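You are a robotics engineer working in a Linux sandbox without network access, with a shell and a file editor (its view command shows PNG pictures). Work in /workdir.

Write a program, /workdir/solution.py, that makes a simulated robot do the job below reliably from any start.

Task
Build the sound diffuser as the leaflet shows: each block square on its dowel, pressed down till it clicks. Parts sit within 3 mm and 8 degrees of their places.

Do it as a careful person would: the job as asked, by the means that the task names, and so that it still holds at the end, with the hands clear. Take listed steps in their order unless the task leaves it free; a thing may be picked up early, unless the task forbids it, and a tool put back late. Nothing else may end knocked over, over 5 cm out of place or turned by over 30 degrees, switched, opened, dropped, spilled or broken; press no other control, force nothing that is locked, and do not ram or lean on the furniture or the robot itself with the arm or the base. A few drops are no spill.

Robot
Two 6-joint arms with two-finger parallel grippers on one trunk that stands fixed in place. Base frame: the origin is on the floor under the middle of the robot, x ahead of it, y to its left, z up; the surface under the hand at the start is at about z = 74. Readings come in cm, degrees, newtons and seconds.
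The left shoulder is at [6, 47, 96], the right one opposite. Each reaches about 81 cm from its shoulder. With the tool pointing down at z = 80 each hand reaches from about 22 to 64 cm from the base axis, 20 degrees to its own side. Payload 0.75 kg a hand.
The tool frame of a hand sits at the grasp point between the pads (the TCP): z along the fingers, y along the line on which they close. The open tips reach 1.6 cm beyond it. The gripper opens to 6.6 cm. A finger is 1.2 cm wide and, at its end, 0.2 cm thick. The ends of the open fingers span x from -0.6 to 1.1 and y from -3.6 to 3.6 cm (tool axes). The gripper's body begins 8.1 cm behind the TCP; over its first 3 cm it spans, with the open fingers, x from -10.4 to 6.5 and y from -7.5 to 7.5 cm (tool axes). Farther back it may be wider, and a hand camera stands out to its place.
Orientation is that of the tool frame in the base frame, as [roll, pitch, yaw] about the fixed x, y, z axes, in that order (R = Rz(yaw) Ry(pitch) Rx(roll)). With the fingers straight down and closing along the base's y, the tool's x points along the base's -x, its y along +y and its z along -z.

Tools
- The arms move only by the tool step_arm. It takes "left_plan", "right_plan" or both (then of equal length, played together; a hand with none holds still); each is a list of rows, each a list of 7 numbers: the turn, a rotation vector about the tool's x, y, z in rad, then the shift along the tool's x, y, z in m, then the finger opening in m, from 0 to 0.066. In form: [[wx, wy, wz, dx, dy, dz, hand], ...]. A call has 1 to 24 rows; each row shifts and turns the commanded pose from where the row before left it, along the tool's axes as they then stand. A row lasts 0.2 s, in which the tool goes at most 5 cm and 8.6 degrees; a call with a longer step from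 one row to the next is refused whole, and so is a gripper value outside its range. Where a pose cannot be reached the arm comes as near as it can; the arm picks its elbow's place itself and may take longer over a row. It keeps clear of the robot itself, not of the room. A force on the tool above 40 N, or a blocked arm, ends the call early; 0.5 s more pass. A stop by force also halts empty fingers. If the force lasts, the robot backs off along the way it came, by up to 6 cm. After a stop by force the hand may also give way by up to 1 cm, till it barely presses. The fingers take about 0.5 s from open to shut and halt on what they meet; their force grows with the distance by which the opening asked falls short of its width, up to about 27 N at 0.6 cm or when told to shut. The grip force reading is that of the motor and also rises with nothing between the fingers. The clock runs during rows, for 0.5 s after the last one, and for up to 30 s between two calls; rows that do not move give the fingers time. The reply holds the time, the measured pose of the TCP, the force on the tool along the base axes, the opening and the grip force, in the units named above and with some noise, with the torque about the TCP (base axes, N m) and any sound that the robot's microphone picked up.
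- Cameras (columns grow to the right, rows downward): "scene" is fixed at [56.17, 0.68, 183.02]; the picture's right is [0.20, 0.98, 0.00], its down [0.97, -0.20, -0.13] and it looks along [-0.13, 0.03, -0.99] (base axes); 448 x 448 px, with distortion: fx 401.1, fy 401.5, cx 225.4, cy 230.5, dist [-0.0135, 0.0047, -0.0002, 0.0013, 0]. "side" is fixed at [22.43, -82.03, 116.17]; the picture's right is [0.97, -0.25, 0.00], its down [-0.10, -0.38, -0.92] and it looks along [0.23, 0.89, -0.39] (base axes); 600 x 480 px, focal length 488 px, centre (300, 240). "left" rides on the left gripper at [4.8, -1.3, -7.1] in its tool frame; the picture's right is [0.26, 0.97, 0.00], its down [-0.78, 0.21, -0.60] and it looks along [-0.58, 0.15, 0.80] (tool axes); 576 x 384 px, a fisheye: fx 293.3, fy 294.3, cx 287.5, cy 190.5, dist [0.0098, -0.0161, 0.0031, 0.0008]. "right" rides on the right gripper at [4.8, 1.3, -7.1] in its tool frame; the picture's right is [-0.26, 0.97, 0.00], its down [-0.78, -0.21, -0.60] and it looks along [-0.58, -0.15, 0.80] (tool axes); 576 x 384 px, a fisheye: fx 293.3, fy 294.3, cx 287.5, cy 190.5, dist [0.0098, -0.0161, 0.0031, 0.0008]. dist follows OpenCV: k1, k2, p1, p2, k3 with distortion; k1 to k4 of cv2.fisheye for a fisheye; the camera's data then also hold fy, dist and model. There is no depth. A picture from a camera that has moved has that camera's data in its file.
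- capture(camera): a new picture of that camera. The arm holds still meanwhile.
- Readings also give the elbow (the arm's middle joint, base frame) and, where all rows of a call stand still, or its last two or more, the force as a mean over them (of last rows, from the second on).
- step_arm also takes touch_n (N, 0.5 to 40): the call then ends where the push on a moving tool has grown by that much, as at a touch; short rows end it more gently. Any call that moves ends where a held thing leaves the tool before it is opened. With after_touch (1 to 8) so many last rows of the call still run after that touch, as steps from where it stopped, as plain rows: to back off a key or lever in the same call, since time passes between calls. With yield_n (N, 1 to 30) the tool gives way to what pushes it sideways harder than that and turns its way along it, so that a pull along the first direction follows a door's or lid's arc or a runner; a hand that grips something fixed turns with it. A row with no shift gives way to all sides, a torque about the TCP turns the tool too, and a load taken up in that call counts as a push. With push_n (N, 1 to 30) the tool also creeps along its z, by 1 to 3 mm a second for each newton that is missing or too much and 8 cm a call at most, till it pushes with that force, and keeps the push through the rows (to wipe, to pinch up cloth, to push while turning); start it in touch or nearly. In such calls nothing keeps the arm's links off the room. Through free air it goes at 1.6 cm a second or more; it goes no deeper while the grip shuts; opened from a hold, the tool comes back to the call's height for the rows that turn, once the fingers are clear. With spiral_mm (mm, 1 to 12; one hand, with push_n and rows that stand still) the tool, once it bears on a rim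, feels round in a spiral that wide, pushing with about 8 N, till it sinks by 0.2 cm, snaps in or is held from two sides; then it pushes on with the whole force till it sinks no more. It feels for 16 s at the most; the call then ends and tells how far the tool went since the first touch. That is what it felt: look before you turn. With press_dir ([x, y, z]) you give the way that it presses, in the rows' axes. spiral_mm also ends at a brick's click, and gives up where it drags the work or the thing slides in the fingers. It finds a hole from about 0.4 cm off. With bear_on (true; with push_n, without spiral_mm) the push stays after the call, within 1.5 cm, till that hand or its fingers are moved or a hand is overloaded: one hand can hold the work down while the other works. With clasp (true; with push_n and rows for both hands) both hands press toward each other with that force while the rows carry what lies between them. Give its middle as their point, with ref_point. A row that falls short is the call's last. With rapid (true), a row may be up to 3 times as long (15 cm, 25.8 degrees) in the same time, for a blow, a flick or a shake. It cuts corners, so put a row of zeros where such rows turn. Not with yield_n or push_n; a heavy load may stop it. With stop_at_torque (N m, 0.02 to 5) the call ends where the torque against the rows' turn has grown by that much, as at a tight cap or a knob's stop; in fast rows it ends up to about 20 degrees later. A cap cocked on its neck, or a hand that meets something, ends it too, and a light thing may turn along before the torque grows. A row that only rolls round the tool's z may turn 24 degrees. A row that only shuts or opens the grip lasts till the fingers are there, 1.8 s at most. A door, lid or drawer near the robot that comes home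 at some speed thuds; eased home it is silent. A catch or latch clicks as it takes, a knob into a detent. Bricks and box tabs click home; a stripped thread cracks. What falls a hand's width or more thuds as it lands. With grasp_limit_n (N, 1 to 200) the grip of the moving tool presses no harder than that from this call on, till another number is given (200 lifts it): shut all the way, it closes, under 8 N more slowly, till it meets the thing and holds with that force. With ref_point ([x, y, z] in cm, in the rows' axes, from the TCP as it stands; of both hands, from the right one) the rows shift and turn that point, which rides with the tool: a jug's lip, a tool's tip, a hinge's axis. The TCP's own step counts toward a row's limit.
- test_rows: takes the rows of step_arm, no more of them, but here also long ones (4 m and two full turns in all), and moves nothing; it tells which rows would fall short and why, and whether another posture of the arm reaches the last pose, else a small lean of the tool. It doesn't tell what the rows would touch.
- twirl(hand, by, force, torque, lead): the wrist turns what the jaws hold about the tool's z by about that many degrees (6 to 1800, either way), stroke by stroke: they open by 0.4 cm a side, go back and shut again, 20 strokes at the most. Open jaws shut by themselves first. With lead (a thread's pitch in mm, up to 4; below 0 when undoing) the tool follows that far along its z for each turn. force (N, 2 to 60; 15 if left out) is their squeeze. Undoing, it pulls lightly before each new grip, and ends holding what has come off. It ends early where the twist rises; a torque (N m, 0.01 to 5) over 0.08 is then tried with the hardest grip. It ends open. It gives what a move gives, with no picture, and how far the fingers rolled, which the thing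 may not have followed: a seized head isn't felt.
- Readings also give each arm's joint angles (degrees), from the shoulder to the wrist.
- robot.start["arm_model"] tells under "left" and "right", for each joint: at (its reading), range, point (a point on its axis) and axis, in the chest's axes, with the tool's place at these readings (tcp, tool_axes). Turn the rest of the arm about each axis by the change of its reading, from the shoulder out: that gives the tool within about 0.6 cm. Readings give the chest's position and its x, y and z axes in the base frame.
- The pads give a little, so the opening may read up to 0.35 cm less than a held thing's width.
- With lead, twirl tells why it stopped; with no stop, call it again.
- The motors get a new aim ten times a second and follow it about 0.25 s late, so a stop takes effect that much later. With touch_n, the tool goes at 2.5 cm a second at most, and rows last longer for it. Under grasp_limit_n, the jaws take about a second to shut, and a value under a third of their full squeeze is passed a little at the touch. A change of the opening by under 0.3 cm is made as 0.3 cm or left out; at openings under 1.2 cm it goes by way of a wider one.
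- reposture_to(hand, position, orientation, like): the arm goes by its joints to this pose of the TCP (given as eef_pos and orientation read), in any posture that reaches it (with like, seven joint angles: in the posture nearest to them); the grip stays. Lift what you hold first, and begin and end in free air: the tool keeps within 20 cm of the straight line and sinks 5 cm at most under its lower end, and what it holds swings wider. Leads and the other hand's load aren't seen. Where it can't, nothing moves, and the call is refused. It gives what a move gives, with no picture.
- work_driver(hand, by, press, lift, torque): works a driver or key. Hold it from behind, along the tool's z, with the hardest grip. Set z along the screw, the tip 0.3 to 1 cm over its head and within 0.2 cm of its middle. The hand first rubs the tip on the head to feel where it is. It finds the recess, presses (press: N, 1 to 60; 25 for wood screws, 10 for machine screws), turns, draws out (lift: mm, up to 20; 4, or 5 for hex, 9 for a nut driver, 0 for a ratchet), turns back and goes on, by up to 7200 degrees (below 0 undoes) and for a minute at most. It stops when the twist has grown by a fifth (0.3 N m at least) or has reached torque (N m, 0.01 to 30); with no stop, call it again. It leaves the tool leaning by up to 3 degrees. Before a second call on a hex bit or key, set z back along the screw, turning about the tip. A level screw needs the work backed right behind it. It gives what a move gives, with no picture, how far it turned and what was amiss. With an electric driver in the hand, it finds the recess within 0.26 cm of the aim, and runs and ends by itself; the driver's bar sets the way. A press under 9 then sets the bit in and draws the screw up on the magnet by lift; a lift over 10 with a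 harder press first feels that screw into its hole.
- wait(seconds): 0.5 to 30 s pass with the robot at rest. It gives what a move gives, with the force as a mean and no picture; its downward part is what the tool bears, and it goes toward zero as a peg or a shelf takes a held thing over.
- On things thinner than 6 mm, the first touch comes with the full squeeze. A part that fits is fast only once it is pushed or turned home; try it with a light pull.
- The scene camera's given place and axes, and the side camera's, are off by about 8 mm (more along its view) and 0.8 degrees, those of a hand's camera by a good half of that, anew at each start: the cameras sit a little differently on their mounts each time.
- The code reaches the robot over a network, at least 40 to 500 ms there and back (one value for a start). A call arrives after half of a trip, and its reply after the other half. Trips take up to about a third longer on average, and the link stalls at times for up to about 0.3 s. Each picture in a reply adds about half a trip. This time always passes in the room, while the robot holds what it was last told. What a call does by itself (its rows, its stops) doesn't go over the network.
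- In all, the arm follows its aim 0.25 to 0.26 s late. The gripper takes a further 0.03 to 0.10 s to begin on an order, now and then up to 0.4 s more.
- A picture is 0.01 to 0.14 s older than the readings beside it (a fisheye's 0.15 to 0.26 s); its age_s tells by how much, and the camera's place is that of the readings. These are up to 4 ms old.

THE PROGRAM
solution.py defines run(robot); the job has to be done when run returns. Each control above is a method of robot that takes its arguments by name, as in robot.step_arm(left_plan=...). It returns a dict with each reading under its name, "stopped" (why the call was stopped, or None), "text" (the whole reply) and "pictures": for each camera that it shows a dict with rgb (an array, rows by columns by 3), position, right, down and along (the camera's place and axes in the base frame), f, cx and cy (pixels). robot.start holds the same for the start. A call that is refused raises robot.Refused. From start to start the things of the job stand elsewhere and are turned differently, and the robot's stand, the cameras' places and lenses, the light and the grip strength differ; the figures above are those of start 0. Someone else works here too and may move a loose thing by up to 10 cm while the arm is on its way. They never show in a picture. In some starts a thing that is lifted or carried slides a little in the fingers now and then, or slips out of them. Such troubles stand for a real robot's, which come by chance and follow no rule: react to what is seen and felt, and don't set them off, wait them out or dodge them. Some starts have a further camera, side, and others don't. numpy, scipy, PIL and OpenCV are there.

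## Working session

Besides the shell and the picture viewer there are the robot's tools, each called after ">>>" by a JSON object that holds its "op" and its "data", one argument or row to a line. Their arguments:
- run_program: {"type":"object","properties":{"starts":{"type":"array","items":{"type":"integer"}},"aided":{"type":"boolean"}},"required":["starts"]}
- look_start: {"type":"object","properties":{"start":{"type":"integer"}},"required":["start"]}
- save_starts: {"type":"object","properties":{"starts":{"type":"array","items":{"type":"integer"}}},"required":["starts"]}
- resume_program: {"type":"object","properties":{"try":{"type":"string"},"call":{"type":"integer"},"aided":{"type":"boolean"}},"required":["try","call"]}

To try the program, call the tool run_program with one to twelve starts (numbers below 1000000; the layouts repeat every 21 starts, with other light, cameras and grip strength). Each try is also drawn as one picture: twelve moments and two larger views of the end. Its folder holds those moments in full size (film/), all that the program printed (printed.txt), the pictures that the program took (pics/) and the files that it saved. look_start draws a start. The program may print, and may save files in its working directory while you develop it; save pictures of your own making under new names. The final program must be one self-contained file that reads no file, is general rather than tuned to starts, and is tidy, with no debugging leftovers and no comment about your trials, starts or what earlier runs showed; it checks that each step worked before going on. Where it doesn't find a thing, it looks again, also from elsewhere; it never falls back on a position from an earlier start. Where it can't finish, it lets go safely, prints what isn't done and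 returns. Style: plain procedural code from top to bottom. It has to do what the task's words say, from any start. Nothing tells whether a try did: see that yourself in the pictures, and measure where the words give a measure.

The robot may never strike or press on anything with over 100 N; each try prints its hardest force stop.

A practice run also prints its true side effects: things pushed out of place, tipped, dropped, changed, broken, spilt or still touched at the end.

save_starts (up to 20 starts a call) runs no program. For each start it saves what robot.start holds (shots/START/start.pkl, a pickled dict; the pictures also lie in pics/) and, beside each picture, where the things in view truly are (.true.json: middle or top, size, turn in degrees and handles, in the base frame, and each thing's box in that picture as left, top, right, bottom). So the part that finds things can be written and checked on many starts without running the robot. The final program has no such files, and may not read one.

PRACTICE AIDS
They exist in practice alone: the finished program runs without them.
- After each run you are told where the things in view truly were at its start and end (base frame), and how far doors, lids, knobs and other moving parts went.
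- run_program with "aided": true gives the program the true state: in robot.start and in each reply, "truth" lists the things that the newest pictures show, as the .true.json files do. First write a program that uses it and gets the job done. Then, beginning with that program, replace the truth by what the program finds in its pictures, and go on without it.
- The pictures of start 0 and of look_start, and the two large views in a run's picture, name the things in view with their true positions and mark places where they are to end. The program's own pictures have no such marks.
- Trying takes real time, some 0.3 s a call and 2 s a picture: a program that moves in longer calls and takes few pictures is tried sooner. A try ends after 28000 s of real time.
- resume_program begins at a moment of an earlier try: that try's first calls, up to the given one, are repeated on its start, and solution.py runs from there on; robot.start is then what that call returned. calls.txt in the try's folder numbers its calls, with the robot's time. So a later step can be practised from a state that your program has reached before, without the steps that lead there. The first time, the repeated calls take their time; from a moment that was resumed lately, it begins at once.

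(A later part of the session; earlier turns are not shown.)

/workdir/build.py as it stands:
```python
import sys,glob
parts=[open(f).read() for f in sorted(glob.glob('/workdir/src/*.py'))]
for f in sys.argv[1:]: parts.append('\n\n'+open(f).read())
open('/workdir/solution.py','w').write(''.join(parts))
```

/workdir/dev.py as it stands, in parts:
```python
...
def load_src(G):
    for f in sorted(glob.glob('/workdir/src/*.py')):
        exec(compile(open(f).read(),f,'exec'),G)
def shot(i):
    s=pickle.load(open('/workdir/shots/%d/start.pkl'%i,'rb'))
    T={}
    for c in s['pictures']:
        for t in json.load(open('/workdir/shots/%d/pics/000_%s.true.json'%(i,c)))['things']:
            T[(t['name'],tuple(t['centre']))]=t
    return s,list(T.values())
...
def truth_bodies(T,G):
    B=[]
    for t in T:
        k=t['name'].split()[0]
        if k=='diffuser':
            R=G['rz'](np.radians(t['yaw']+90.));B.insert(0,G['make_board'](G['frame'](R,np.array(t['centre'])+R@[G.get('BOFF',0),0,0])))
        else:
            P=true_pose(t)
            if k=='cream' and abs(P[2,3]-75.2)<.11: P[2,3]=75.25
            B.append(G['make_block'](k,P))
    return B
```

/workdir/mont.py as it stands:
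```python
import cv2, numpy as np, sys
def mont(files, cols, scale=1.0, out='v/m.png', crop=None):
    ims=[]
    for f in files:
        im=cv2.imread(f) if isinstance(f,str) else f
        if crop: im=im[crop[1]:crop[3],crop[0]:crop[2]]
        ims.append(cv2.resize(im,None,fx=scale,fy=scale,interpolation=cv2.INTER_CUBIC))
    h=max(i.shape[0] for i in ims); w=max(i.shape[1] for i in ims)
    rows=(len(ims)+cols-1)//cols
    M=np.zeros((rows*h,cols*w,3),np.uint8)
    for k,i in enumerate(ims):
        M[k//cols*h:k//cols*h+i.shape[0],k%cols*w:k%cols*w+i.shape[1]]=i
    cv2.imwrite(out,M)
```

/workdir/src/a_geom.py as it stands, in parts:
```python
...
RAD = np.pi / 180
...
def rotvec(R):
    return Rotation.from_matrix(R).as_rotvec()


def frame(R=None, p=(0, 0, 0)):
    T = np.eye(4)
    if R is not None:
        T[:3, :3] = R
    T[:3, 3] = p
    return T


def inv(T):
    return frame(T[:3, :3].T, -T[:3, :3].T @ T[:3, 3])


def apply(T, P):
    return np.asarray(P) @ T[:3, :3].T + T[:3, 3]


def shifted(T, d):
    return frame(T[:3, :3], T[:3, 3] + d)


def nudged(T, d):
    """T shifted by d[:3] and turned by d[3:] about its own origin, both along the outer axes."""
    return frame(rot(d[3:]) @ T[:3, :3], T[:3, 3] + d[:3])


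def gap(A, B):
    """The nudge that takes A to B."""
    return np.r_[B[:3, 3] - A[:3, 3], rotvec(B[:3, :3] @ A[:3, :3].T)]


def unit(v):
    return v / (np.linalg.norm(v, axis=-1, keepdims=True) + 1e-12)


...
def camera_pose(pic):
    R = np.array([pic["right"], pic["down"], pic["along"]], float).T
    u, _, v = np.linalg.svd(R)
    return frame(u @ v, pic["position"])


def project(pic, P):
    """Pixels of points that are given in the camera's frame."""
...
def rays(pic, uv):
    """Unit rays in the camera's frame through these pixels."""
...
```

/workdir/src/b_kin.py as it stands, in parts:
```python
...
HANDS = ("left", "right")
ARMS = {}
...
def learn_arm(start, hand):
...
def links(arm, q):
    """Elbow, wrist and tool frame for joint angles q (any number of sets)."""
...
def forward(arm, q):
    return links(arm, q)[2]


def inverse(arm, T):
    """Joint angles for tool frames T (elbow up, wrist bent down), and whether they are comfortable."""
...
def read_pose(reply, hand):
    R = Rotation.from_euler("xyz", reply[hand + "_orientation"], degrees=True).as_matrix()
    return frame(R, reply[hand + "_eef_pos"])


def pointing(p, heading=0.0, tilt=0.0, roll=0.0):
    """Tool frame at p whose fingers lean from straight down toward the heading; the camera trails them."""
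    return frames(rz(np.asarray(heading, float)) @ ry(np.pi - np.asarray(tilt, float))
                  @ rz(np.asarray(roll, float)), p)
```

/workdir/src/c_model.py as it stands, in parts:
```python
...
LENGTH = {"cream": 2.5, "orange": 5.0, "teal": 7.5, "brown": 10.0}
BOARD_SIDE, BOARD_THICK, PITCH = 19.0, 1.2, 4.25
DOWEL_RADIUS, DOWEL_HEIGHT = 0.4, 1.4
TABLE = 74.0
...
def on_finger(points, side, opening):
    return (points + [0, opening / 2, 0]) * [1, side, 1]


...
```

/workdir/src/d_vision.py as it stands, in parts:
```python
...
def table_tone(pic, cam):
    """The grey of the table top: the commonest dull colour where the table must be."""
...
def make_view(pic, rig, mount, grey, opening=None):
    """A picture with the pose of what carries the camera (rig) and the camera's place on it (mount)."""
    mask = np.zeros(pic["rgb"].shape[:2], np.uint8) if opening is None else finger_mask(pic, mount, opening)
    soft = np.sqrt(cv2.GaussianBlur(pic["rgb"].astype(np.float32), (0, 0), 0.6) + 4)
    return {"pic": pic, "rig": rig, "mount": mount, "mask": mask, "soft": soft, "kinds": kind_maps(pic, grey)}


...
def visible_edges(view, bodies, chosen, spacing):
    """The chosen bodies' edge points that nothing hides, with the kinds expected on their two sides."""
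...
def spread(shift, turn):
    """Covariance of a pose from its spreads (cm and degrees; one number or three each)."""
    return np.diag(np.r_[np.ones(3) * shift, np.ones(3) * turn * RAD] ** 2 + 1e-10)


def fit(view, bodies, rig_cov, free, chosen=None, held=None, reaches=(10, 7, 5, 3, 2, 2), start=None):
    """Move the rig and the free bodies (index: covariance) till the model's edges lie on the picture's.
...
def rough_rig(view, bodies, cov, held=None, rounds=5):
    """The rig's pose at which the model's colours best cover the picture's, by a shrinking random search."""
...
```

View /workdir/v/a.png

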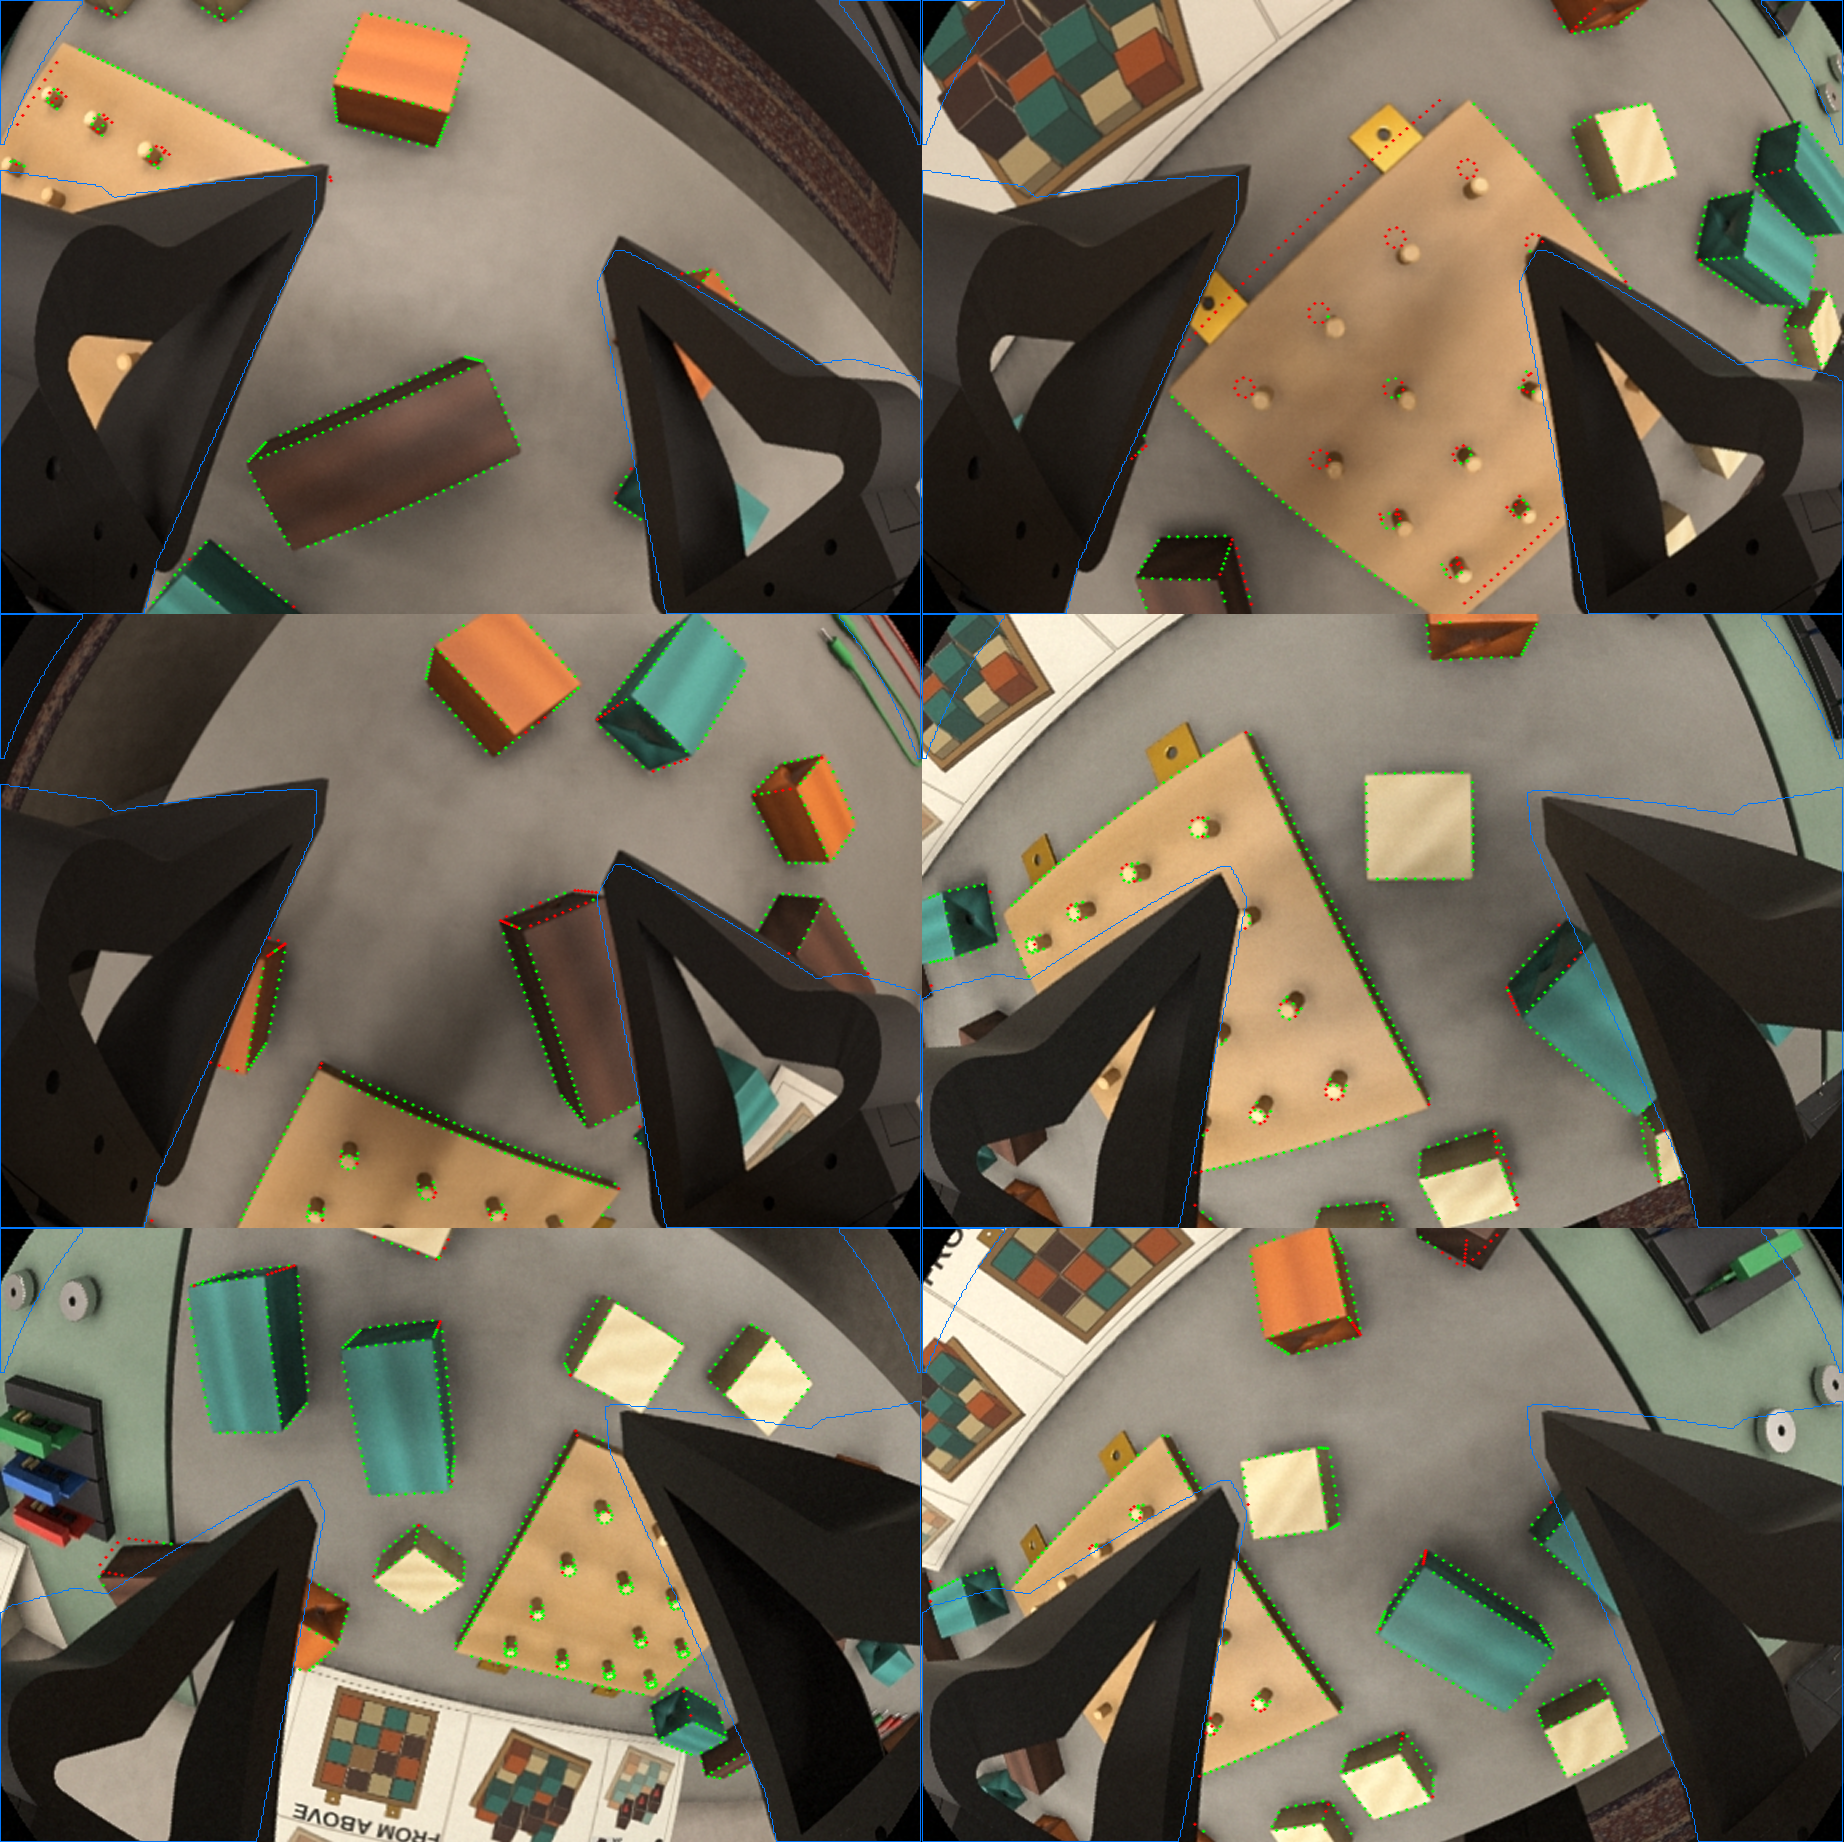

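```bash
cd /workdir; cat >> src/d_vision.py <<'E'


def find_mount(pics, mount, opening):
    """The hand camera's true place, from where the two fingertips show in pictures of different ground."""
    light = cv2.GaussianBlur(np.max([p["rgb"].max(-1) for p in pics], 0).astype(np.float32), (0, 0), 0.7)
    light = cv2.resize(light, None, fx=4, fy=4, interpolation=cv2.INTER_LINEAR)
    pic, A, b = pics[0], [np.eye(3) * 0.03], [mount[:3, 3] * 0.03]
    for side in (-1, 1):
        tip = on_finger(TIP, side, opening)
        uv = project(pic, apply(inv(mount), tip))
        ahead = unit(project(pic, apply(inv(mount), tip + [0.2, -0.15 * side, 1])) - uv)
        corner = np.int32((uv - 36) * 4)
        patch = light[corner[1]:corner[1] + 288, corner[0]:corner[0] + 288]
        low, high = np.percentile(patch, (8, 60))
        _, label, stats, _ = cv2.connectedComponentsWithStats(np.uint8(patch < low + min(0.4 * (high - low), 45)))
        v, u = np.nonzero(label == 1 + stats[1:, cv2.CC_STAT_AREA].argmax())
        found = (np.c_[u, v] + corner + 0.5) / 4 - 0.5
        found = found[np.argsort(found @ ahead)[-6:]].mean(0) + 1.5 * ahead
        d = mount[:3, :3] @ rays(pic, found)
        A.append(np.eye(3) - np.outer(d, d))
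        b.append(A[-1] @ tip)
    return frame(mount[:3, :3], np.linalg.lstsq(np.concatenate(A), np.concatenate(b), rcond=None)[0])
E
sed -i "s/G.get('BOFF',0)/-1.2/" dev.py
cat > t1.py <<'E'
from dev import *
load_src(globals())
R={}
for st in (2,8):
  D=pickle.load(open('runs/005_start%d/log.pkl'%st,'rb'));s=D['start']
  _,T=shot(st)
  for h in HANDS:
    L=[l for l in D['log'] if l.get('h')==h]
    m0=inv(read_pose(s,h))@camera_pose(s['pictures'][h])
    for k in range(0,24,6): print(st,h,(find_mount([l['pic'] for l in L[k:k+3]],m0,6.6)-m0)[:3,3],end=' ')
    print()
    mount=find_mount([l['pic'] for l in L[:5]],m0,6.6)
    grey=table_tone(s['pictures'][h],camera_pose(s['pictures'][h]))
    out=[]
    for l in L:
        rig=read_pose(l['r'],h)
        v=make_view(l['pic'],rig,mount,grey,6.6);B=truth_bodies(T,globals())
        cov=spread(.6,3)
        r0=rough_rig(v,B,cov)
        C,sup=fit(v,B,cov,{i:spread((.04,.04,0),(0,0,.4)) for i in range(len(B))},start=r0)
        out.append(dict(l,rig=rig,true=v['rig'],sup=sup.sum(0),mount=mount,grey=grey,C=C[:6,:6]))
    R[st,h]=out
pickle.dump(R,open('armerr.pkl','wb'))
E
time python3 t1.py; cat > t2.py <<'E'
from dev import *
load_src(globals())
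R=pickle.load(open('armerr.pkl','rb'))
from scipy.optimize import least_squares
for (st,h),L in R.items():
    arm=learn_arm(shot(st)[0],h)
    print(st,h,'minsup',min(l['sup'][1]/l['sup'][0] for l in L))
    L=[l for l in L if l['sup'][1]/l['sup'][0]>.7]
    q=np.array([inverse(arm,l['rig'])[0] for l in L]);qt=np.array([inverse(arm,l['true'])[0] for l in L])
    g=np.array([gap(l['rig'],l['true']) for l in L]);g[:,3:]/=RAD
    print(len(L),' mean',g.mean(0),'std',g.std(0)); print(' dq mean',((qt-q)/RAD).mean(0),'std',((qt-q)/RAD).std(0))
    if st==2 and h=='left':
        for l,a,b,c in zip(L,q,qt,g): print(np.round(a/RAD),(b-a)/RAD,c)
E
python3 t2.py
```

```text
2 left [-0.09 -0.16 -0.7 ] 2 left [-0.1  -0.17 -0.71] 2 left [-0.09 -0.17 -0.72] 2 left [-0.09 -0.16 -0.74] 
2 right [-0.11 -0.08  0.39] 2 right [-0.12 -0.09  0.41] 2 right [-0.11 -0.1   0.38] 2 right [-0.11 -0.09  0.37] 
8 left [ 0.66  0.11 -0.67] 8 left [ 0.66  0.09 -0.68] 8 left [ 0.66  0.1  -0.67] 8 left [ 0.67  0.09 -0.72] 
8 right [-0.36 -0.01 -0.32] 8 right [-0.36 -0.01 -0.32] 8 right [-0.35 -0.02 -0.34] 8 right [-0.36 -0.01 -0.36] 
2 left minsup 0.7919847328244275
26  mean [-0.05 -0.15 -0.09  1.14 -1.33 -1.46] std [0.15 0.13 0.15 0.34 0.4  0.42]
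 dq mean [ 0.75  0.02  0.11 -1.9  -0.49  0.04] std [0.15 0.35 0.63 0.31 0.52 0.32]
[ 22.  44.  69.  26. 101.  37.] [ 0.82  0.49 -0.63 -1.86  0.25  0.27] [-0.08  0.01 -0.37  1.75 -0.5  -1.45]
[ 33.  39.  75.  18.  54. 127.] [ 0.65 -0.09  0.27 -1.73 -0.52 -0.13] [-0.12 -0.07 -0.16  1.21 -1.2  -1.34]
[ 20.  25.  95.  25.  55. -79.] [ 0.88 -0.51  0.73 -2.09 -1.17  0.37] [-0.19 -0.01 -0.13  1.61 -1.39 -1.17]
[ 22.  25. 101.  37.  39. 103.] [ 0.51 -0.09  0.49 -1.07 -0.56 -0.73] [-0.3  -0.05 -0.27  1.09 -0.78 -1.51]
[51. 25. 84. -1. 69. 24.] [ 0.99  0.09  0.12 -2.48 -0.46  0.43] [ 0.06 -0.09 -0.1   1.23 -1.99 -1.42]
[55. 55. 35. -3. 78. 13.] [ 0.79  1.15 -1.98 -2.19  0.68 -0.25] [ 0.08 -0.32 -0.06  1.15 -1.93 -0.96]
[  53.   27.  100.  -31.   42. -107.] [ 0.62 -0.05  0.36 -1.83 -0.71 -0.18] [-0.08 -0.33  0.06  0.57 -1.16 -2.19]
[ 31.  31.  77.  -3.  81. -17.] [ 0.72  0.28 -0.4  -1.9   0.03  0.25] [ 0.2  -0.04  0.    1.51 -1.07 -1.05]
[ 34.  42.  54.   5.  83. 102.] [ 0.63  0.53 -0.94 -1.72  0.57  0.11] [ 0.09 -0.07 -0.06  1.5  -0.83 -0.72]
[ 35.  43.  70.  20.  35. 147.] [ 0.6   0.26 -0.05 -1.33 -0.43 -0.39] [-0.19 -0.32 -0.26  1.07 -1.08 -1.3 ]
[22. 38. 86. 52. 50. 84.] [ 0.72 -0.14  0.05 -2.18 -0.24  0.15] [-0.41 -0.12 -0.28  1.68 -0.84 -1.66]
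[ 29.  36.  84.  26.  48. 116.] [ 0.79 -0.   -0.1  -2.41 -0.17  0.32] [-0.16 -0.08 -0.16  1.7  -1.15 -1.63]
[  37.   22.  104.  -38.   17. -132.] [ 0.56 -0.11  0.39 -1.65 -0.85 -0.55] [-0.28 -0.51  0.06  0.93 -1.06 -2.36]
[43. 33. 76.  7. 79. 41.] [ 0.99 -0.1   0.34 -2.19 -0.54  0.29] [-0.07 -0.03 -0.17  1.35 -1.66 -1.37]
[ 47.  37.  68.  -9.  85. -41.] [ 0.97 -0.03  0.27 -2.23 -0.62  0.35] [ 0.07 -0.18 -0.    1.15 -1.9  -1.32]
[ 44.  39.  73. -45.  59. -90.] [ 0.54 -0.36  0.77 -1.9  -1.19 -0.  ] [ 0.03 -0.45  0.29  0.73 -1.3  -2.06]
[ 50.  39.  65. -12.  95. -33.] [ 0.94 -0.06  0.39 -2.04 -0.69  0.38] [ 0.06 -0.18 -0.03  0.96 -1.87 -1.25]
[ 38.  37.  73.  17.  65. -72.] [ 0.83 -0.38  0.82 -1.92 -1.47  0.17] [-0.07 -0.1  -0.2   0.92 -1.92 -0.97]
[ 40.  32.  87. -15.  89. -27.] [ 0.92 -0.06  0.25 -2.12 -0.3   0.3 ] [ 0.18 -0.02  0.09  1.38 -1.4  -1.77]
[ 40.  31.  89.  -1.  63. -13.] [ 0.85  0.07 -0.1  -1.98 -0.27  0.36] [ 0.08 -0.15 -0.    1.12 -1.35 -1.48]
[  42.   28.   92.  -10.   52. -136.] [ 0.63 -0.25  0.52 -1.59 -0.81 -0.36] [-0.03 -0.15  0.05  0.67 -1.27 -1.9 ]
[ 43.  28.  88. -14.  81. -35.] [ 0.82 -0.28  0.65 -2.   -0.93  0.31] [ 0.14 -0.05  0.02  0.88 -1.65 -1.65]
[ 52.  57.  34.   4. 106.  17.] [ 0.86  0.45 -0.62 -1.99 -0.19  0.12] [ 0.02 -0.23 -0.21  0.95 -1.82 -0.75]
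[ 36.  46.  60.  20.  69. 104.] [ 0.51  0.29 -0.3  -1.56 -0.02 -0.14] [-0.02 -0.01 -0.29  1.18 -0.94 -1.09]
[ 35.  27.  97. -16.  54. -98.] [ 0.64 -0.3   0.74 -1.64 -1.16 -0.29] [ 0.02 -0.17  0.01  0.62 -1.16 -2.12]
[ 43.  27.  87.   6.  41. 168.] [ 0.75 -0.29  0.73 -1.69 -0.97 -0.04] [-0.27 -0.18 -0.07  0.8  -1.49 -1.39]
2 right minsup 0.6970387243735763
25  mean [-0.    0.24 -0.02 -1.58 -1.88  0.89] std [0.19 0.21 0.27 0.58 0.63 0.41]
 dq mean [ 1.06  0.27 -0.28 -2.82 -0.1   1.28] std [0.12 0.23 0.41 0.27 0.4  0.27]
8 left minsup 0.7484008528784648
26  mean [ 0.1   0.1  -0.06  1.92 -0.14 -1.86] std [0.24 0.18 0.19 0.41 0.43 0.67]
 dq mean [ 0.36  0.88 -1.48 -1.71  1.82 -0.94] std [0.2  0.32 0.65 0.44 0.55 0.56]
8 right minsup 0.7831858407079646
26  mean [ 0.12 -0.05  0.03 -2.08 -0.58 -0.61] std [0.33 0.25 0.29 0.74 1.06 1.36]
 dq mean [ 0.57  0.95 -1.72 -2.26  2.13  2.12] std [0.35 0.47 0.75 0.67 0.58 0.8 ]
real	0m30.544s
user	0m52.449s
sys	0m0.227s
```

```bash
cd /workdir; cat > t2.py <<'E'
from dev import *
load_src(globals())
R=pickle.load(open('armerr.pkl','rb'))
def jac(arm,q):
    T=forward(arm,q);return np.array([gap(T,forward(arm,q+1e-5*e))/1e-5 for e in np.eye(6)]).T
def grav(arm,q):
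    def U(q):
        e,w,T=links(arm,q);return e[2]*.8+w[2]*.7+apply(T,[-1,0,-10])[2]*.8
    return np.array([(U(q+1e-5*e)-U(q))/1e-5 for e in np.eye(6)])/10
W=np.r_[1,1,1,15,15,15]
for (st,h),L in R.items():
    arm=learn_arm(shot(st)[0],h)
    qc=np.array([inverse(arm,l['cmd'])[0] for l in L]);dirs=np.sign(np.diff(np.r_[qc[:1],qc],axis=0))
    k=[i for i,l in enumerate(L) if l['sup'][1]/l['sup'][0]>.75 and i>0]
    q=np.array([inverse(arm,l['rig'])[0] for l in L])
    g=np.array([gap(l['rig'],l['true']) for l in L])
    G=np.array([grav(arm,a) for a in q])
    print(st,h)
    for j in range(6):
        A=np.c_[np.ones(len(k)),dirs[k,j],G[k,j]];y=(q-qc)[k,j]/RAD;c=np.linalg.lstsq(A,y,rcond=1e-3)[0];print('  track j%d'%j,c,'res %.2f'%(y-A@c).std(),end='')
    print()
    for name in ('b','bm','bmg','bmgd','bmgdw'):
        def feat(i):
            J=jac(arm,q[i]);Rm=L[i]['rig'][:3,:3];F=[J*2*RAD]
            if 'm' in name: F.append(np.block([[Rm*.15,np.zeros((3,3))],[np.zeros((3,3)),Rm*.5*RAD]]))
            if 'g' in name: F.append(J*G[i]*np.array([1,.2,.3,2,2,2])*RAD)
            if 'd' in name: F.append(J*dirs[i]*.2*RAD)
            if 'w' in name:
                p=L[i]['rig'][:3,3]-arm['shoulder'];F.append(np.block([[np.eye(3)*.3,np.cross(np.eye(3),p).T*.3*RAD],[np.zeros((3,3)),np.eye(3)*.3*RAD]]))
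            return np.concatenate(F,1)*W[:,None]/.07
        F=np.array([feat(i) for i in k]);y=g[k]*W/.07
        def sol(F,y):
            A=F.reshape(-1,F.shape[2]);return np.linalg.solve(A.T@A+np.eye(A.shape[1]),A.T@y.ravel())
        e=np.array([y[i]-F[i]@sol(np.delete(F,i,0),np.delete(y,i,0)) for i in range(len(k))])*.07/W;e[:,3:]/=RAD
        print('   ',name.ljust(6),'LOO rms',np.sqrt((e**2).mean(0)))
    print('   ',sol(F,y))
E
python3 t2.py
cat > t3.py <<'E'
from dev import *
load_src(globals())
R=pickle.load(open('armerr.pkl','rb'))
V=[]
for (st,h),L in R.items():
    B=truth_bodies(shot(st)[1],globals())
    for l in L:
        v=make_view(l['pic'],l['true'],l['mount'],l['grey'],6.6)
        e=visible_edges(v,B,[0],6)
        if (e['type']>=2).sum()>70 and (e['type']<2).sum()>40: V.append((v,B))
print(len(V))
def score():
    t=0;n=0
    for v,B in V[::2]:
        v=dict(v);B=[dict(b) for b in B]
        C,sup=fit(v,B,spread(.3,1),{},chosen=[0],reaches=(4,3,2,2))
        uv,g,ok=v['edges'];d=np.linalg.norm(uv-g,axis=1);t+=np.minimum(d,1.).sum();n+=len(d)
    return t/n
for name,vals in (('PITCH',(4.15,4.2,4.225,4.25,4.275,4.3)),('DOWEL_HEIGHT',(1.1,1.2,1.3,1.4,1.5,1.6)),('DOWEL_RADIUS',(.35,.4,.45,.5)),('PITCH',(4.15,4.2,4.225,4.25,4.275,4.3)),('DOWEL_HEIGHT',(1.1,1.2,1.3,1.4,1.5,1.6))):
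    s=[]
    for x in vals: globals()[name]=x;s.append(score())
    globals()[name]=vals[int(np.argmin(s))];print(name,vals,np.round(np.array(s)*100,1))
E
python3 t3.py
```

```text
2 left
  track j0 [ 0.02 -0.16  0.  ] res 0.09  track j1 [ 0.32 -0.94 -0.03] res 0.49  track j2 [ 1.44 -0.42  0.36] res 0.24  track j3 [-0.02 -0.24  0.43] res 0.30  track j4 [ 0.12 -0.18 -0.95] res 0.24  track j5 [  0.1   -0.36 -72.42] res 0.20
    b      LOO rms [0.07 0.06 0.07 0.25 0.26 0.17]
    bm     LOO rms [0.06 0.04 0.06 0.2  0.19 0.15]
    bmg    LOO rms [0.06 0.05 0.06 0.2  0.19 0.15]
    bmgd   LOO rms [0.06 0.04 0.07 0.18 0.19 0.11]
    bmgdw  LOO rms [0.06 0.04 0.06 0.17 0.17 0.11]
    [ 0.28 -0.23  0.29 -0.82 -0.27 -0.08 -0.47 -0.05  0.44 -0.65 -0.05  0.02  0.   -0.08  0.1  -0.06  0.04 -0.03  0.22  0.09  0.12  0.39  0.28  0.44  0.02 -0.4
 -0.05  0.59 -0.45 -0.04]
2 right
  track j0 [-0.1  -0.14  0.  ] res 0.08  track j1 [ 0.95 -1.08  0.06] res 0.40  track j2 [-1.04 -0.45 -0.23] res 0.27  track j3 [ 0.28 -0.23  0.39] res 0.23  track j4 [ 0.1  -0.22 -0.57] res 0.26  track j5 [-0.2  -0.38 -0.  ] res 0.26
    b      LOO rms [0.07 0.07 0.05 0.25 0.3  0.27]
    bm     LOO rms [0.05 0.05 0.05 0.18 0.26 0.26]
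    bmg    LOO rms [0.06 0.05 0.05 0.17 0.21 0.22]
    bmgd   LOO rms [0.05 0.05 0.04 0.16 0.2  0.17]
    bmgdw  LOO rms [0.05 0.05 0.04 0.14 0.2  0.16]
    [ 0.45 -0.12  0.19 -1.36 -0.23  0.52 -0.28  0.22 -0.35 -0.03  0.31  0.13  0.   -0.03  0.13  0.09  0.33 -0.01  0.13  0.1   0.18  0.55  0.08  0.44  0.    0.5
  0.15 -0.69  0.4   0.07]
8 left
  track j0 [ 0.06 -0.14  0.  ] res 0.06  track j1 [ 0.15 -0.94 -0.04] res 0.49  track j2 [-1.36 -0.43 -0.3 ] res 0.42  track j3 [-0.17 -0.21  0.44] res 0.33  track j4 [ 0.18 -0.28  0.2 ] res 0.25  track j5 [ 0.05 -0.35 -0.  ] res 0.24
    b      LOO rms [0.11 0.08 0.06 0.29 0.32 0.26]
    bm     LOO rms [0.09 0.07 0.05 0.29 0.22 0.26]
    bmg    LOO rms [0.09 0.08 0.04 0.26 0.22 0.26]
    bmgd   LOO rms [0.09 0.08 0.05 0.22 0.21 0.17]
    bmgdw  LOO rms [0.05 0.06 0.04 0.2  0.16 0.15]
    [ 0.17  0.08 -0.4  -0.79  0.76 -0.45 -0.4   0.35  0.71  0.44  0.33  0.11  0.    0.08 -0.41 -0.29 -0.09 -0.03 -0.07 -0.1   0.02 -0.44 -0.2  -1.22  0.96 -0.65
 -0.14  0.17 -0.17 -0.03]
8 right
  track j0 [ 0.02 -0.21  0.  ] res 0.08  track j1 [ 0.66 -1.06  0.  ] res 0.29  track j2 [-0.83 -0.29 -0.13] res 0.24  track j3 [ 0.11 -0.19 -0.34] res 0.19  track j4 [ 0.23 -0.25 -0.03] res 0.22  track j5 [-0.04 -0.32 -0.  ] res 0.17
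    b      LOO rms [0.21 0.2  0.15 0.52 0.43 0.93]
    bm     LOO rms [0.19 0.19 0.15 0.55 0.44 0.93]
    bmg    LOO rms [0.18 0.15 0.15 0.54 0.48 0.88]
    bmgd   LOO rms [0.18 0.15 0.15 0.45 0.37 0.55]
    bmgdw  LOO rms [0.19 0.15 0.15 0.44 0.39 0.55]
    [ 0.41  0.39 -0.85 -1.18  0.99  1.11 -0.73  0.38 -0.15 -0.17  0.11  0.28  0.    0.15 -0.25 -0.05 -0.61  0.11 -1.01 -0.35 -0.24 -1.37 -0.77 -2.23  0.68 -0.27
  0.08 -0.46  0.67  0.06]
66
PITCH (4.15, 4.2, 4.225, 4.25, 4.275, 4.3) [44.7 40.  41.  43.2 46.7 50. ]
DOWEL_HEIGHT (1.1, 1.2, 1.3, 1.4, 1.5, 1.6) [48.6 43.5 37.6 40.  47.2 52.3]
DOWEL_RADIUS (0.35, 0.4, 0.45, 0.5) [36.7 37.6 47.9 55.2]
PITCH (4.15, 4.2, 4.225, 4.25, 4.275, 4.3) [45.5 36.7 36.  38.3 42.6 47. ]
DOWEL_HEIGHT (1.1, 1.2, 1.3, 1.4, 1.5, 1.6) [46.7 39.2 36.  39.5 47.2 52.4]
```

```bash
cd /workdir; sed -i 's/19.0, 1.2, 4.25/19.0, 1.2, 4.2/; s/DOWEL_HEIGHT = 0.4, 1.4/DOWEL_HEIGHT = 0.38, 1.3/' src/c_model.py
python3 t1.py >/dev/null; cat > t4.py <<'E'
from dev import *
load_src(globals())
R=pickle.load(open('armerr.pkl','rb'))
def jac(arm,q):
    T=forward(arm,q);return np.array([gap(T,forward(arm,q+1e-5*e))/1e-5 for e in np.eye(6)]).T
for (st,h),L in R.items():
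    arm=learn_arm(shot(st)[0],h)
    q=np.array([inverse(arm,l['rig'])[0] for l in L]);qc=np.array([inverse(arm,l['cmd'])[0] for l in L])
    tau=np.array([jac(arm,a).T@np.r_[np.array(l['r'][h+'_contact_force'])/100,l['r'][h+'_ft_torque']] for a,l in zip(q,L)])
    print(st,h,np.array([l['sup'][1]/l['sup'][0] for l in L]).min())
    for j in range(6):
        A=np.c_[(q-qc)[:,j],np.ones(len(q))];c=np.linalg.lstsq(A,tau[:,j],rcond=None)[0]
        print('  j',j,c,'res %.2f'%(tau[:,j]-A@c).std(),'err',np.sort((q-qc)[:,j]/RAD)[[0,2,5,8,11,14,17,20,23,25]])
E
python3 t4.py; python3 t2.py | grep -E "^[0-9]|bmgdw"
```

```text
2 left 0.8470588235294118
  j 0 [-5.25  0.01] res 0.38 err [-0.38 -0.26 -0.16 -0.13 -0.08 -0.06  0.09  0.15  0.21  0.33]
  j 1 [-2.93  0.35] res 0.66 err [-0.83 -0.67 -0.56 -0.29  0.23  1.42  1.59  1.71  1.91  2.02]
  j 2 [151.8    0.21] res 1.04 err [-0.95 -0.65 -0.47 -0.42 -0.29 -0.11  0.16  0.4   0.54  0.87]
  j 3 [-7.23  0.01] res 0.13 err [-0.57 -0.47 -0.34 -0.24 -0.1  -0.01  0.04  0.27  0.48  0.94]
  j 4 [-44.79   0.06] res 1.07 err [-0.51 -0.36 -0.27 -0.16  0.16  0.24  0.31  0.47  0.62  0.9 ]
  j 5 [2.25 0.01] res 0.02 err [-0.83 -0.53 -0.3  -0.19 -0.09  0.18  0.24  0.54  0.68  0.78]
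2 right 0.6933638443935927
  j 0 [45.48  0.02] res 0.45 err [-0.37 -0.31 -0.26 -0.22 -0.19 -0.08 -0.    0.04  0.09  0.24]
  j 1 [-3.01  0.2 ] res 0.62 err [-0.95 -0.86 -0.78 -0.71 -0.58 -0.48  1.55  1.69  1.81  2.12]
  j 2 [154.72   0.17] res 0.79 err [-0.97 -0.74 -0.46 -0.42 -0.18  0.09  0.31  0.53  0.89  0.92]
  j 3 [3.23 0.02] res 0.15 err [-0.45 -0.11 -0.05  0.14  0.24  0.36  0.46  0.48  0.55  0.81]
  j 4 [-40.65   0.27] res 1.18 err [-0.56 -0.39 -0.29 -0.01  0.11  0.2   0.3   0.49  0.59  0.79]
  j 5 [1.82 0.  ] res 0.02 err [-0.98 -0.73 -0.58 -0.41 -0.17 -0.04  0.15  0.27  0.38  0.92]
8 left 0.7702127659574468
  j 0 [-30.84  -0.05] res 0.39 err [-0.19 -0.12 -0.1  -0.08 -0.04 -0.03  0.06  0.19  0.26  0.35]
  j 1 [-2.47  0.3 ] res 0.60 err [-1.21 -0.68 -0.64 -0.26  0.29  1.24  1.56  1.66  1.7   2.16]
  j 2 [89.44  0.14] res 1.07 err [-0.97 -0.83 -0.61 -0.51 -0.28 -0.2   0.09  0.41  0.53  1.78]
  j 3 [ 1.09 -0.  ] res 0.11 err [-0.87 -0.71 -0.45 -0.4  -0.3  -0.19 -0.05  0.16  0.23  0.76]
  j 4 [-53.69   0.07] res 0.91 err [-0.58 -0.27 -0.17 -0.15 -0.04  0.2   0.34  0.58  0.67  0.95]
  j 5 [1.65 0.  ] res 0.03 err [-0.71 -0.51 -0.34 -0.24 -0.16  0.07  0.24  0.42  0.64  0.81]
8 right 0.8171806167400881
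  j 0 [28.87 -0.05] res 0.40 err [-0.34 -0.23 -0.22 -0.18 -0.16  0.02  0.17  0.26  0.29  0.41]
  j 1 [3.47 0.09] res 0.55 err [-0.63 -0.58 -0.51 -0.46 -0.37  0.1   1.65  1.8   1.96  2.04]
  j 2 [140.35   0.77] res 1.00 err [-0.86 -0.72 -0.6  -0.56 -0.44 -0.2   0.02  0.14  0.29  0.42]
  j 3 [1.92 0.03] res 0.12 err [-0.48 -0.36 -0.11  0.02  0.1   0.15  0.21  0.39  0.51  0.78]
  j 4 [-43.85   0.36] res 0.94 err [-0.36 -0.27 -0.06  0.05  0.28  0.37  0.51  0.59  0.67  0.72]
  j 5 [2.48 0.  ] res 0.02 err [-0.65 -0.5  -0.38 -0.2  -0.05  0.16  0.21  0.35  0.41  0.54]
2 left
    bmgdw  LOO rms [0.05 0.04 0.05 0.17 0.14 0.1 ]
2 right
    bmgdw  LOO rms [0.05 0.05 0.04 0.13 0.2  0.16]
8 left
    bmgdw  LOO rms [0.05 0.06 0.04 0.19 0.15 0.15]
8 right
    bmgdw  LOO rms [0.19 0.15 0.15 0.42 0.39 0.56]
```

```bash
cd /workdir; cat > ebase.py <<'E'
import pickle
LOG=[]
def setup(robot):
    for h in HANDS:
        a=ARMS[h]=learn_arm(robot.start,h);a['cmd']=read_pose(robot.start,h);a['q']=inverse(a,a['cmd'])[0]
        a['lag']=np.zeros(6);a['bias']=np.array([0,.55,0,0,0.1,0])*RAD;a['band']=np.array([.16,1.05,.42,.23,.25,.36])*RAD;a['open']=6.6
def play(robot,a,path,op=None,tag='',**kw):
    rows=[];h=a['name']
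    if op is not None:a['open']=op
    for B in path:
        D=inv(a['cmd'])@B
        rows.append([*map(float,rotvec(D[:3,:3])),*map(float,D[:3,3]/100),a['open']/100]);a['cmd']=B
    while rows:
        r=robot.step_arm(**{h+'_plan':rows[:24]},**kw);rows=rows[24:]
    a['T']=read_pose(r,h);a['q']=inverse(a,a['T'])[0];a['r']=r
    LOG.append(dict(h=h,tag=tag,qc=inverse(a,a['cmd'])[0],q=a['q'],r=r,lag=a['lag'].copy()))
    return r
def follow(robot,a,Q,op=None,rest=0,tag='',learn=True):
    q=a['q'];C=[]
    for n in Q:
        a['lag']=np.clip(a['lag']+(n-q)/(.05*RAD),-1,1);q=n
        C.append(n-a['bias']+a['band']*a['lag'])
    P=list(forward(a,np.array(C)))
    r=play(robot,a,P+[P[-1]]*rest,op,tag)
    LOG[-1]['goal']=q
    if learn: a['bias']=np.where(abs(a['lag'])>.99,a['q']-C[-1]+a['band']*a['lag'],a['bias'])
    return r
def jline(a,q1,sp=3.0,ang=6.):
    q0=a['q'];n=1
    while True:
        Q=q0+(q1-q0)*np.linspace(0,1,n+1)[:,None];P=forward(a,Q)
        g=np.array([gap(P[i],P[i+1]) for i in range(n)])
        if np.linalg.norm(g[:,:3],axis=1).max()<sp and np.linalg.norm(g[:,3:],axis=1).max()<ang*RAD and abs(q1-q0).max()/n<10*RAD: return Q[1:]
        n+=1
def cline(a,T,sp=1.0):
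    g=gap(a['T'],T);n=int(max(np.linalg.norm(g[:3])/sp,np.linalg.norm(g[3:])/(4*RAD)))+1
    return inverse(a,np.array([nudged(a['T'],g*k/n) for k in range(1,n+1)]))[0]
def err(a,T):
    g=gap(T,a['T']);return np.round(np.r_[g[:3]*10,g[3:]/RAD],1)
E
cat > e3.py <<'E'
def run(robot):
    setup(robot);rng=np.random.default_rng(0);out=open('out.txt','w')
    a=ARMS['right'];follow(robot,a,jline(a,inverse(a,pointing([25,-50,105]))[0]))
    a=ARMS['left']
    for p,hd,tl in (([44,14,90],0,0),([55,2,90],0,38),([52,2,90],-90,-35),([48,10,90],-90,20)):
        T=pointing(p,hd*RAD,tl*RAD) if tl>=0 else pointing(p,hd*RAD,-tl*RAD,np.pi*.97)
        follow(robot,a,jline(a,inverse(a,shifted(T,[0,0,4]))[0]),tag='far');print('far',err(a,shifted(T,[0,0,4])),file=out)
        follow(robot,a,cline(a,T),tag='down');print('down',err(a,T),file=out)
        for k in range(7):
            T=nudged(T,np.r_[rng.normal(size=2)*.15,-.6 if k<4 else 0,rng.normal(size=3)*.5*RAD])
            follow(robot,a,cline(a,T),tag='step',rest=k%2*2);print('step',k,err(a,T),end=' ',file=out)
            follow(robot,a,cline(a,T),tag='fix',rest=k%2*2);print('fix',err(a,T),end=' ',file=out)
            play(robot,a,[a['cmd']],tag='rest');print('rest',err(a,T),file=out)
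        follow(robot,a,cline(a,shifted(T,[0,0,8]),2),tag='up');print('up',err(a,shifted(T,[0,0,8])),file=out)
    for p,hd,tl in (([42,29,75.6],0,0),([50,33,75.6],-20,25)):
        T=pointing(p,hd*RAD,tl*RAD)
        follow(robot,a,jline(a,inverse(a,shifted(T,[0,0,12]))[0]),op=0)
        follow(robot,a,cline(a,shifted(T,[0,0,1])));C=a['cmd']
        for k in range(12):
            r=play(robot,a,[shifted(C,[0,0,-.4*(k+1)])]*3,tag='press');print('press',.4*(k+1),err(a,T),r['left_contact_force'],r['left_ft_torque'],np.round((LOG[-1]['q']-LOG[-1]['qc'])/RAD,1),r['stopped'],file=out)
            if r['stopped']:break
        r=robot.step_arm(left_plan=[[0,0,0,*(a['cmd'][:3,:3].T@[0,0,.03]),0]]*4)
        r=robot.reposture_to(hand='left',position=list(np.array(p)+[0,0,8]),orientation=list(Rotation.from_matrix(T[:3,:3]).as_euler('xyz',degrees=True)))
        a['cmd']=shifted(T,[0,0,8]);a['T']=read_pose(r,'left');a['q']=inverse(a,a['T'])[0];print('repo',err(a,a['cmd']),file=out)
        follow(robot,a,cline(a,shifted(T,[0,0,.5])));print('dn',err(a,T),file=out)
        for n in (10,20,30):
            r=play(robot,a,[a['cmd']]*10,push_n=n,press_dir=list(T[:3,:3].T@[0,0,-1.]));print('push',n,err(a,T),r['left_contact_force'],r['stopped'],[x for x in r['text'].split('\n') if not x.startswith(('left_','right_','chest'))],file=out)
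        r=play(robot,a,[shifted(a['cmd'],[0,0,2*k]) for k in range(1,6)]);print('after',err(a,a['cmd']),file=out)
        r=robot.reposture_to(hand='left',position=list(np.array(p)+[0,0,12]),orientation=list(Rotation.from_matrix(T[:3,:3]).as_euler('xyz',degrees=True)))
        a['cmd']=shifted(T,[0,0,12]);a['T']=read_pose(r,'left');a['q']=inverse(a,a['T'])[0];print('repo',err(a,a['cmd']),file=out)
    pickle.dump(LOG,open('log.pkl','wb'))
E
sed -i 's/(\[42,29,75.6\],0,0),(\[50,33,75.6\],-20,25)/([38,26,75.6],0,0),([54,33,75.6],-20,25)/' e3.py
python3 build.py ebase.py e3.py
```

```text
(no output)
```

>>> {"op": "run_program", "data": {
  "starts": [2],
  "aided": true
}}

```text
start 2: the program ran to its end; ended at 209 s after 132 calls; force stops 4, the hardest at 45 N; side effects: none; picture: runs/006_start2/film.png
truly, at the start (base frame, cm): diffuser board middle [49.5, 7.0, 74.6], turned -90.0 degrees; cream diffuser block middle [31.3, 5.2, 75.2], turned -10.0 degrees; cream diffuser block middle [30.7, -14.0, 75.2], turned 176.0 degrees; cream diffuser block middle [50.6, -7.4, 75.2], turned 155.0 degrees; cream diffuser block middle [33.7, -2.5, 75.2], turned -3.0 degrees; orange diffuser block middle [37.1, 35.8, 76.0], turned 161.0 degrees; orange diffuser block middle [33.5, 17.8, 76.0], turned 105.0 degrees; orange diffuser block middle [56.0, 41.8, 76.0], turned -21.0 degrees; orange diffuser block middle [58.7, -13.8, 76.0], turned -21.0 degrees; teal diffuser block middle [59.9, 22.7, 76.0], turned 73.0 degrees; teal diffuser block middle [39.4, -19.6, 76.0], turned 18.0 degrees; teal diffuser block middle [44.7, 41.4, 76.0], turned 83.0 degrees; teal diffuser block middle [40.1, -11.3, 76.0], turned -155.0 degrees; brown diffuser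 block middle [48.1, 25.0, 76.0], turned -39.0 degrees; brown diffuser block middle [62.8, 34.4, 76.0], turned 172.0 degrees; brown diffuser block middle [59.2, -25.7, 76.0], turned 106.0 degrees
truly, at the end (base frame, cm): diffuser board middle [49.5, 7.0, 74.6], turned -90.0 degrees; cream diffuser block middle [31.3, 5.2, 75.2], turned -10.0 degrees; cream diffuser block middle [30.7, -14.0, 75.2], turned 176.0 degrees; cream diffuser block middle [50.6, -7.4, 75.2], turned 155.0 degrees; cream diffuser block middle [33.7, -2.5, 75.2], turned -3.0 degrees; orange diffuser block middle [37.1, 35.8, 76.0], turned 161.0 degrees; orange diffuser block middle [33.5, 17.8, 76.0], turned 105.0 degrees; orange diffuser block middle [56.0, 41.8, 76.0], turned -21.0 degrees; orange diffuser block middle [58.7, -13.8, 76.0], turned -21.0 degrees; teal diffuser block middle [59.9, 22.7, 76.0], turned 73.0 degrees; teal diffuser block middle [39.4, -19.6, 76.0], turned 18.0 degrees; teal diffuser block middle [44.7, 41.4, 76.0], turned 83.0 degrees; teal diffuser block middle [40.1, -11.3, 76.0], turned -155.0 degrees; brown diffuser block middle [48.1, 25.0, 76.0], turned -39.0 degrees; brown diffuser block middle [62.8, 34.4, 76.0], turned 172.0 degrees; brown diffuser block middle [59.2, -25.7, 76.0], turned 106.0 degrees
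```

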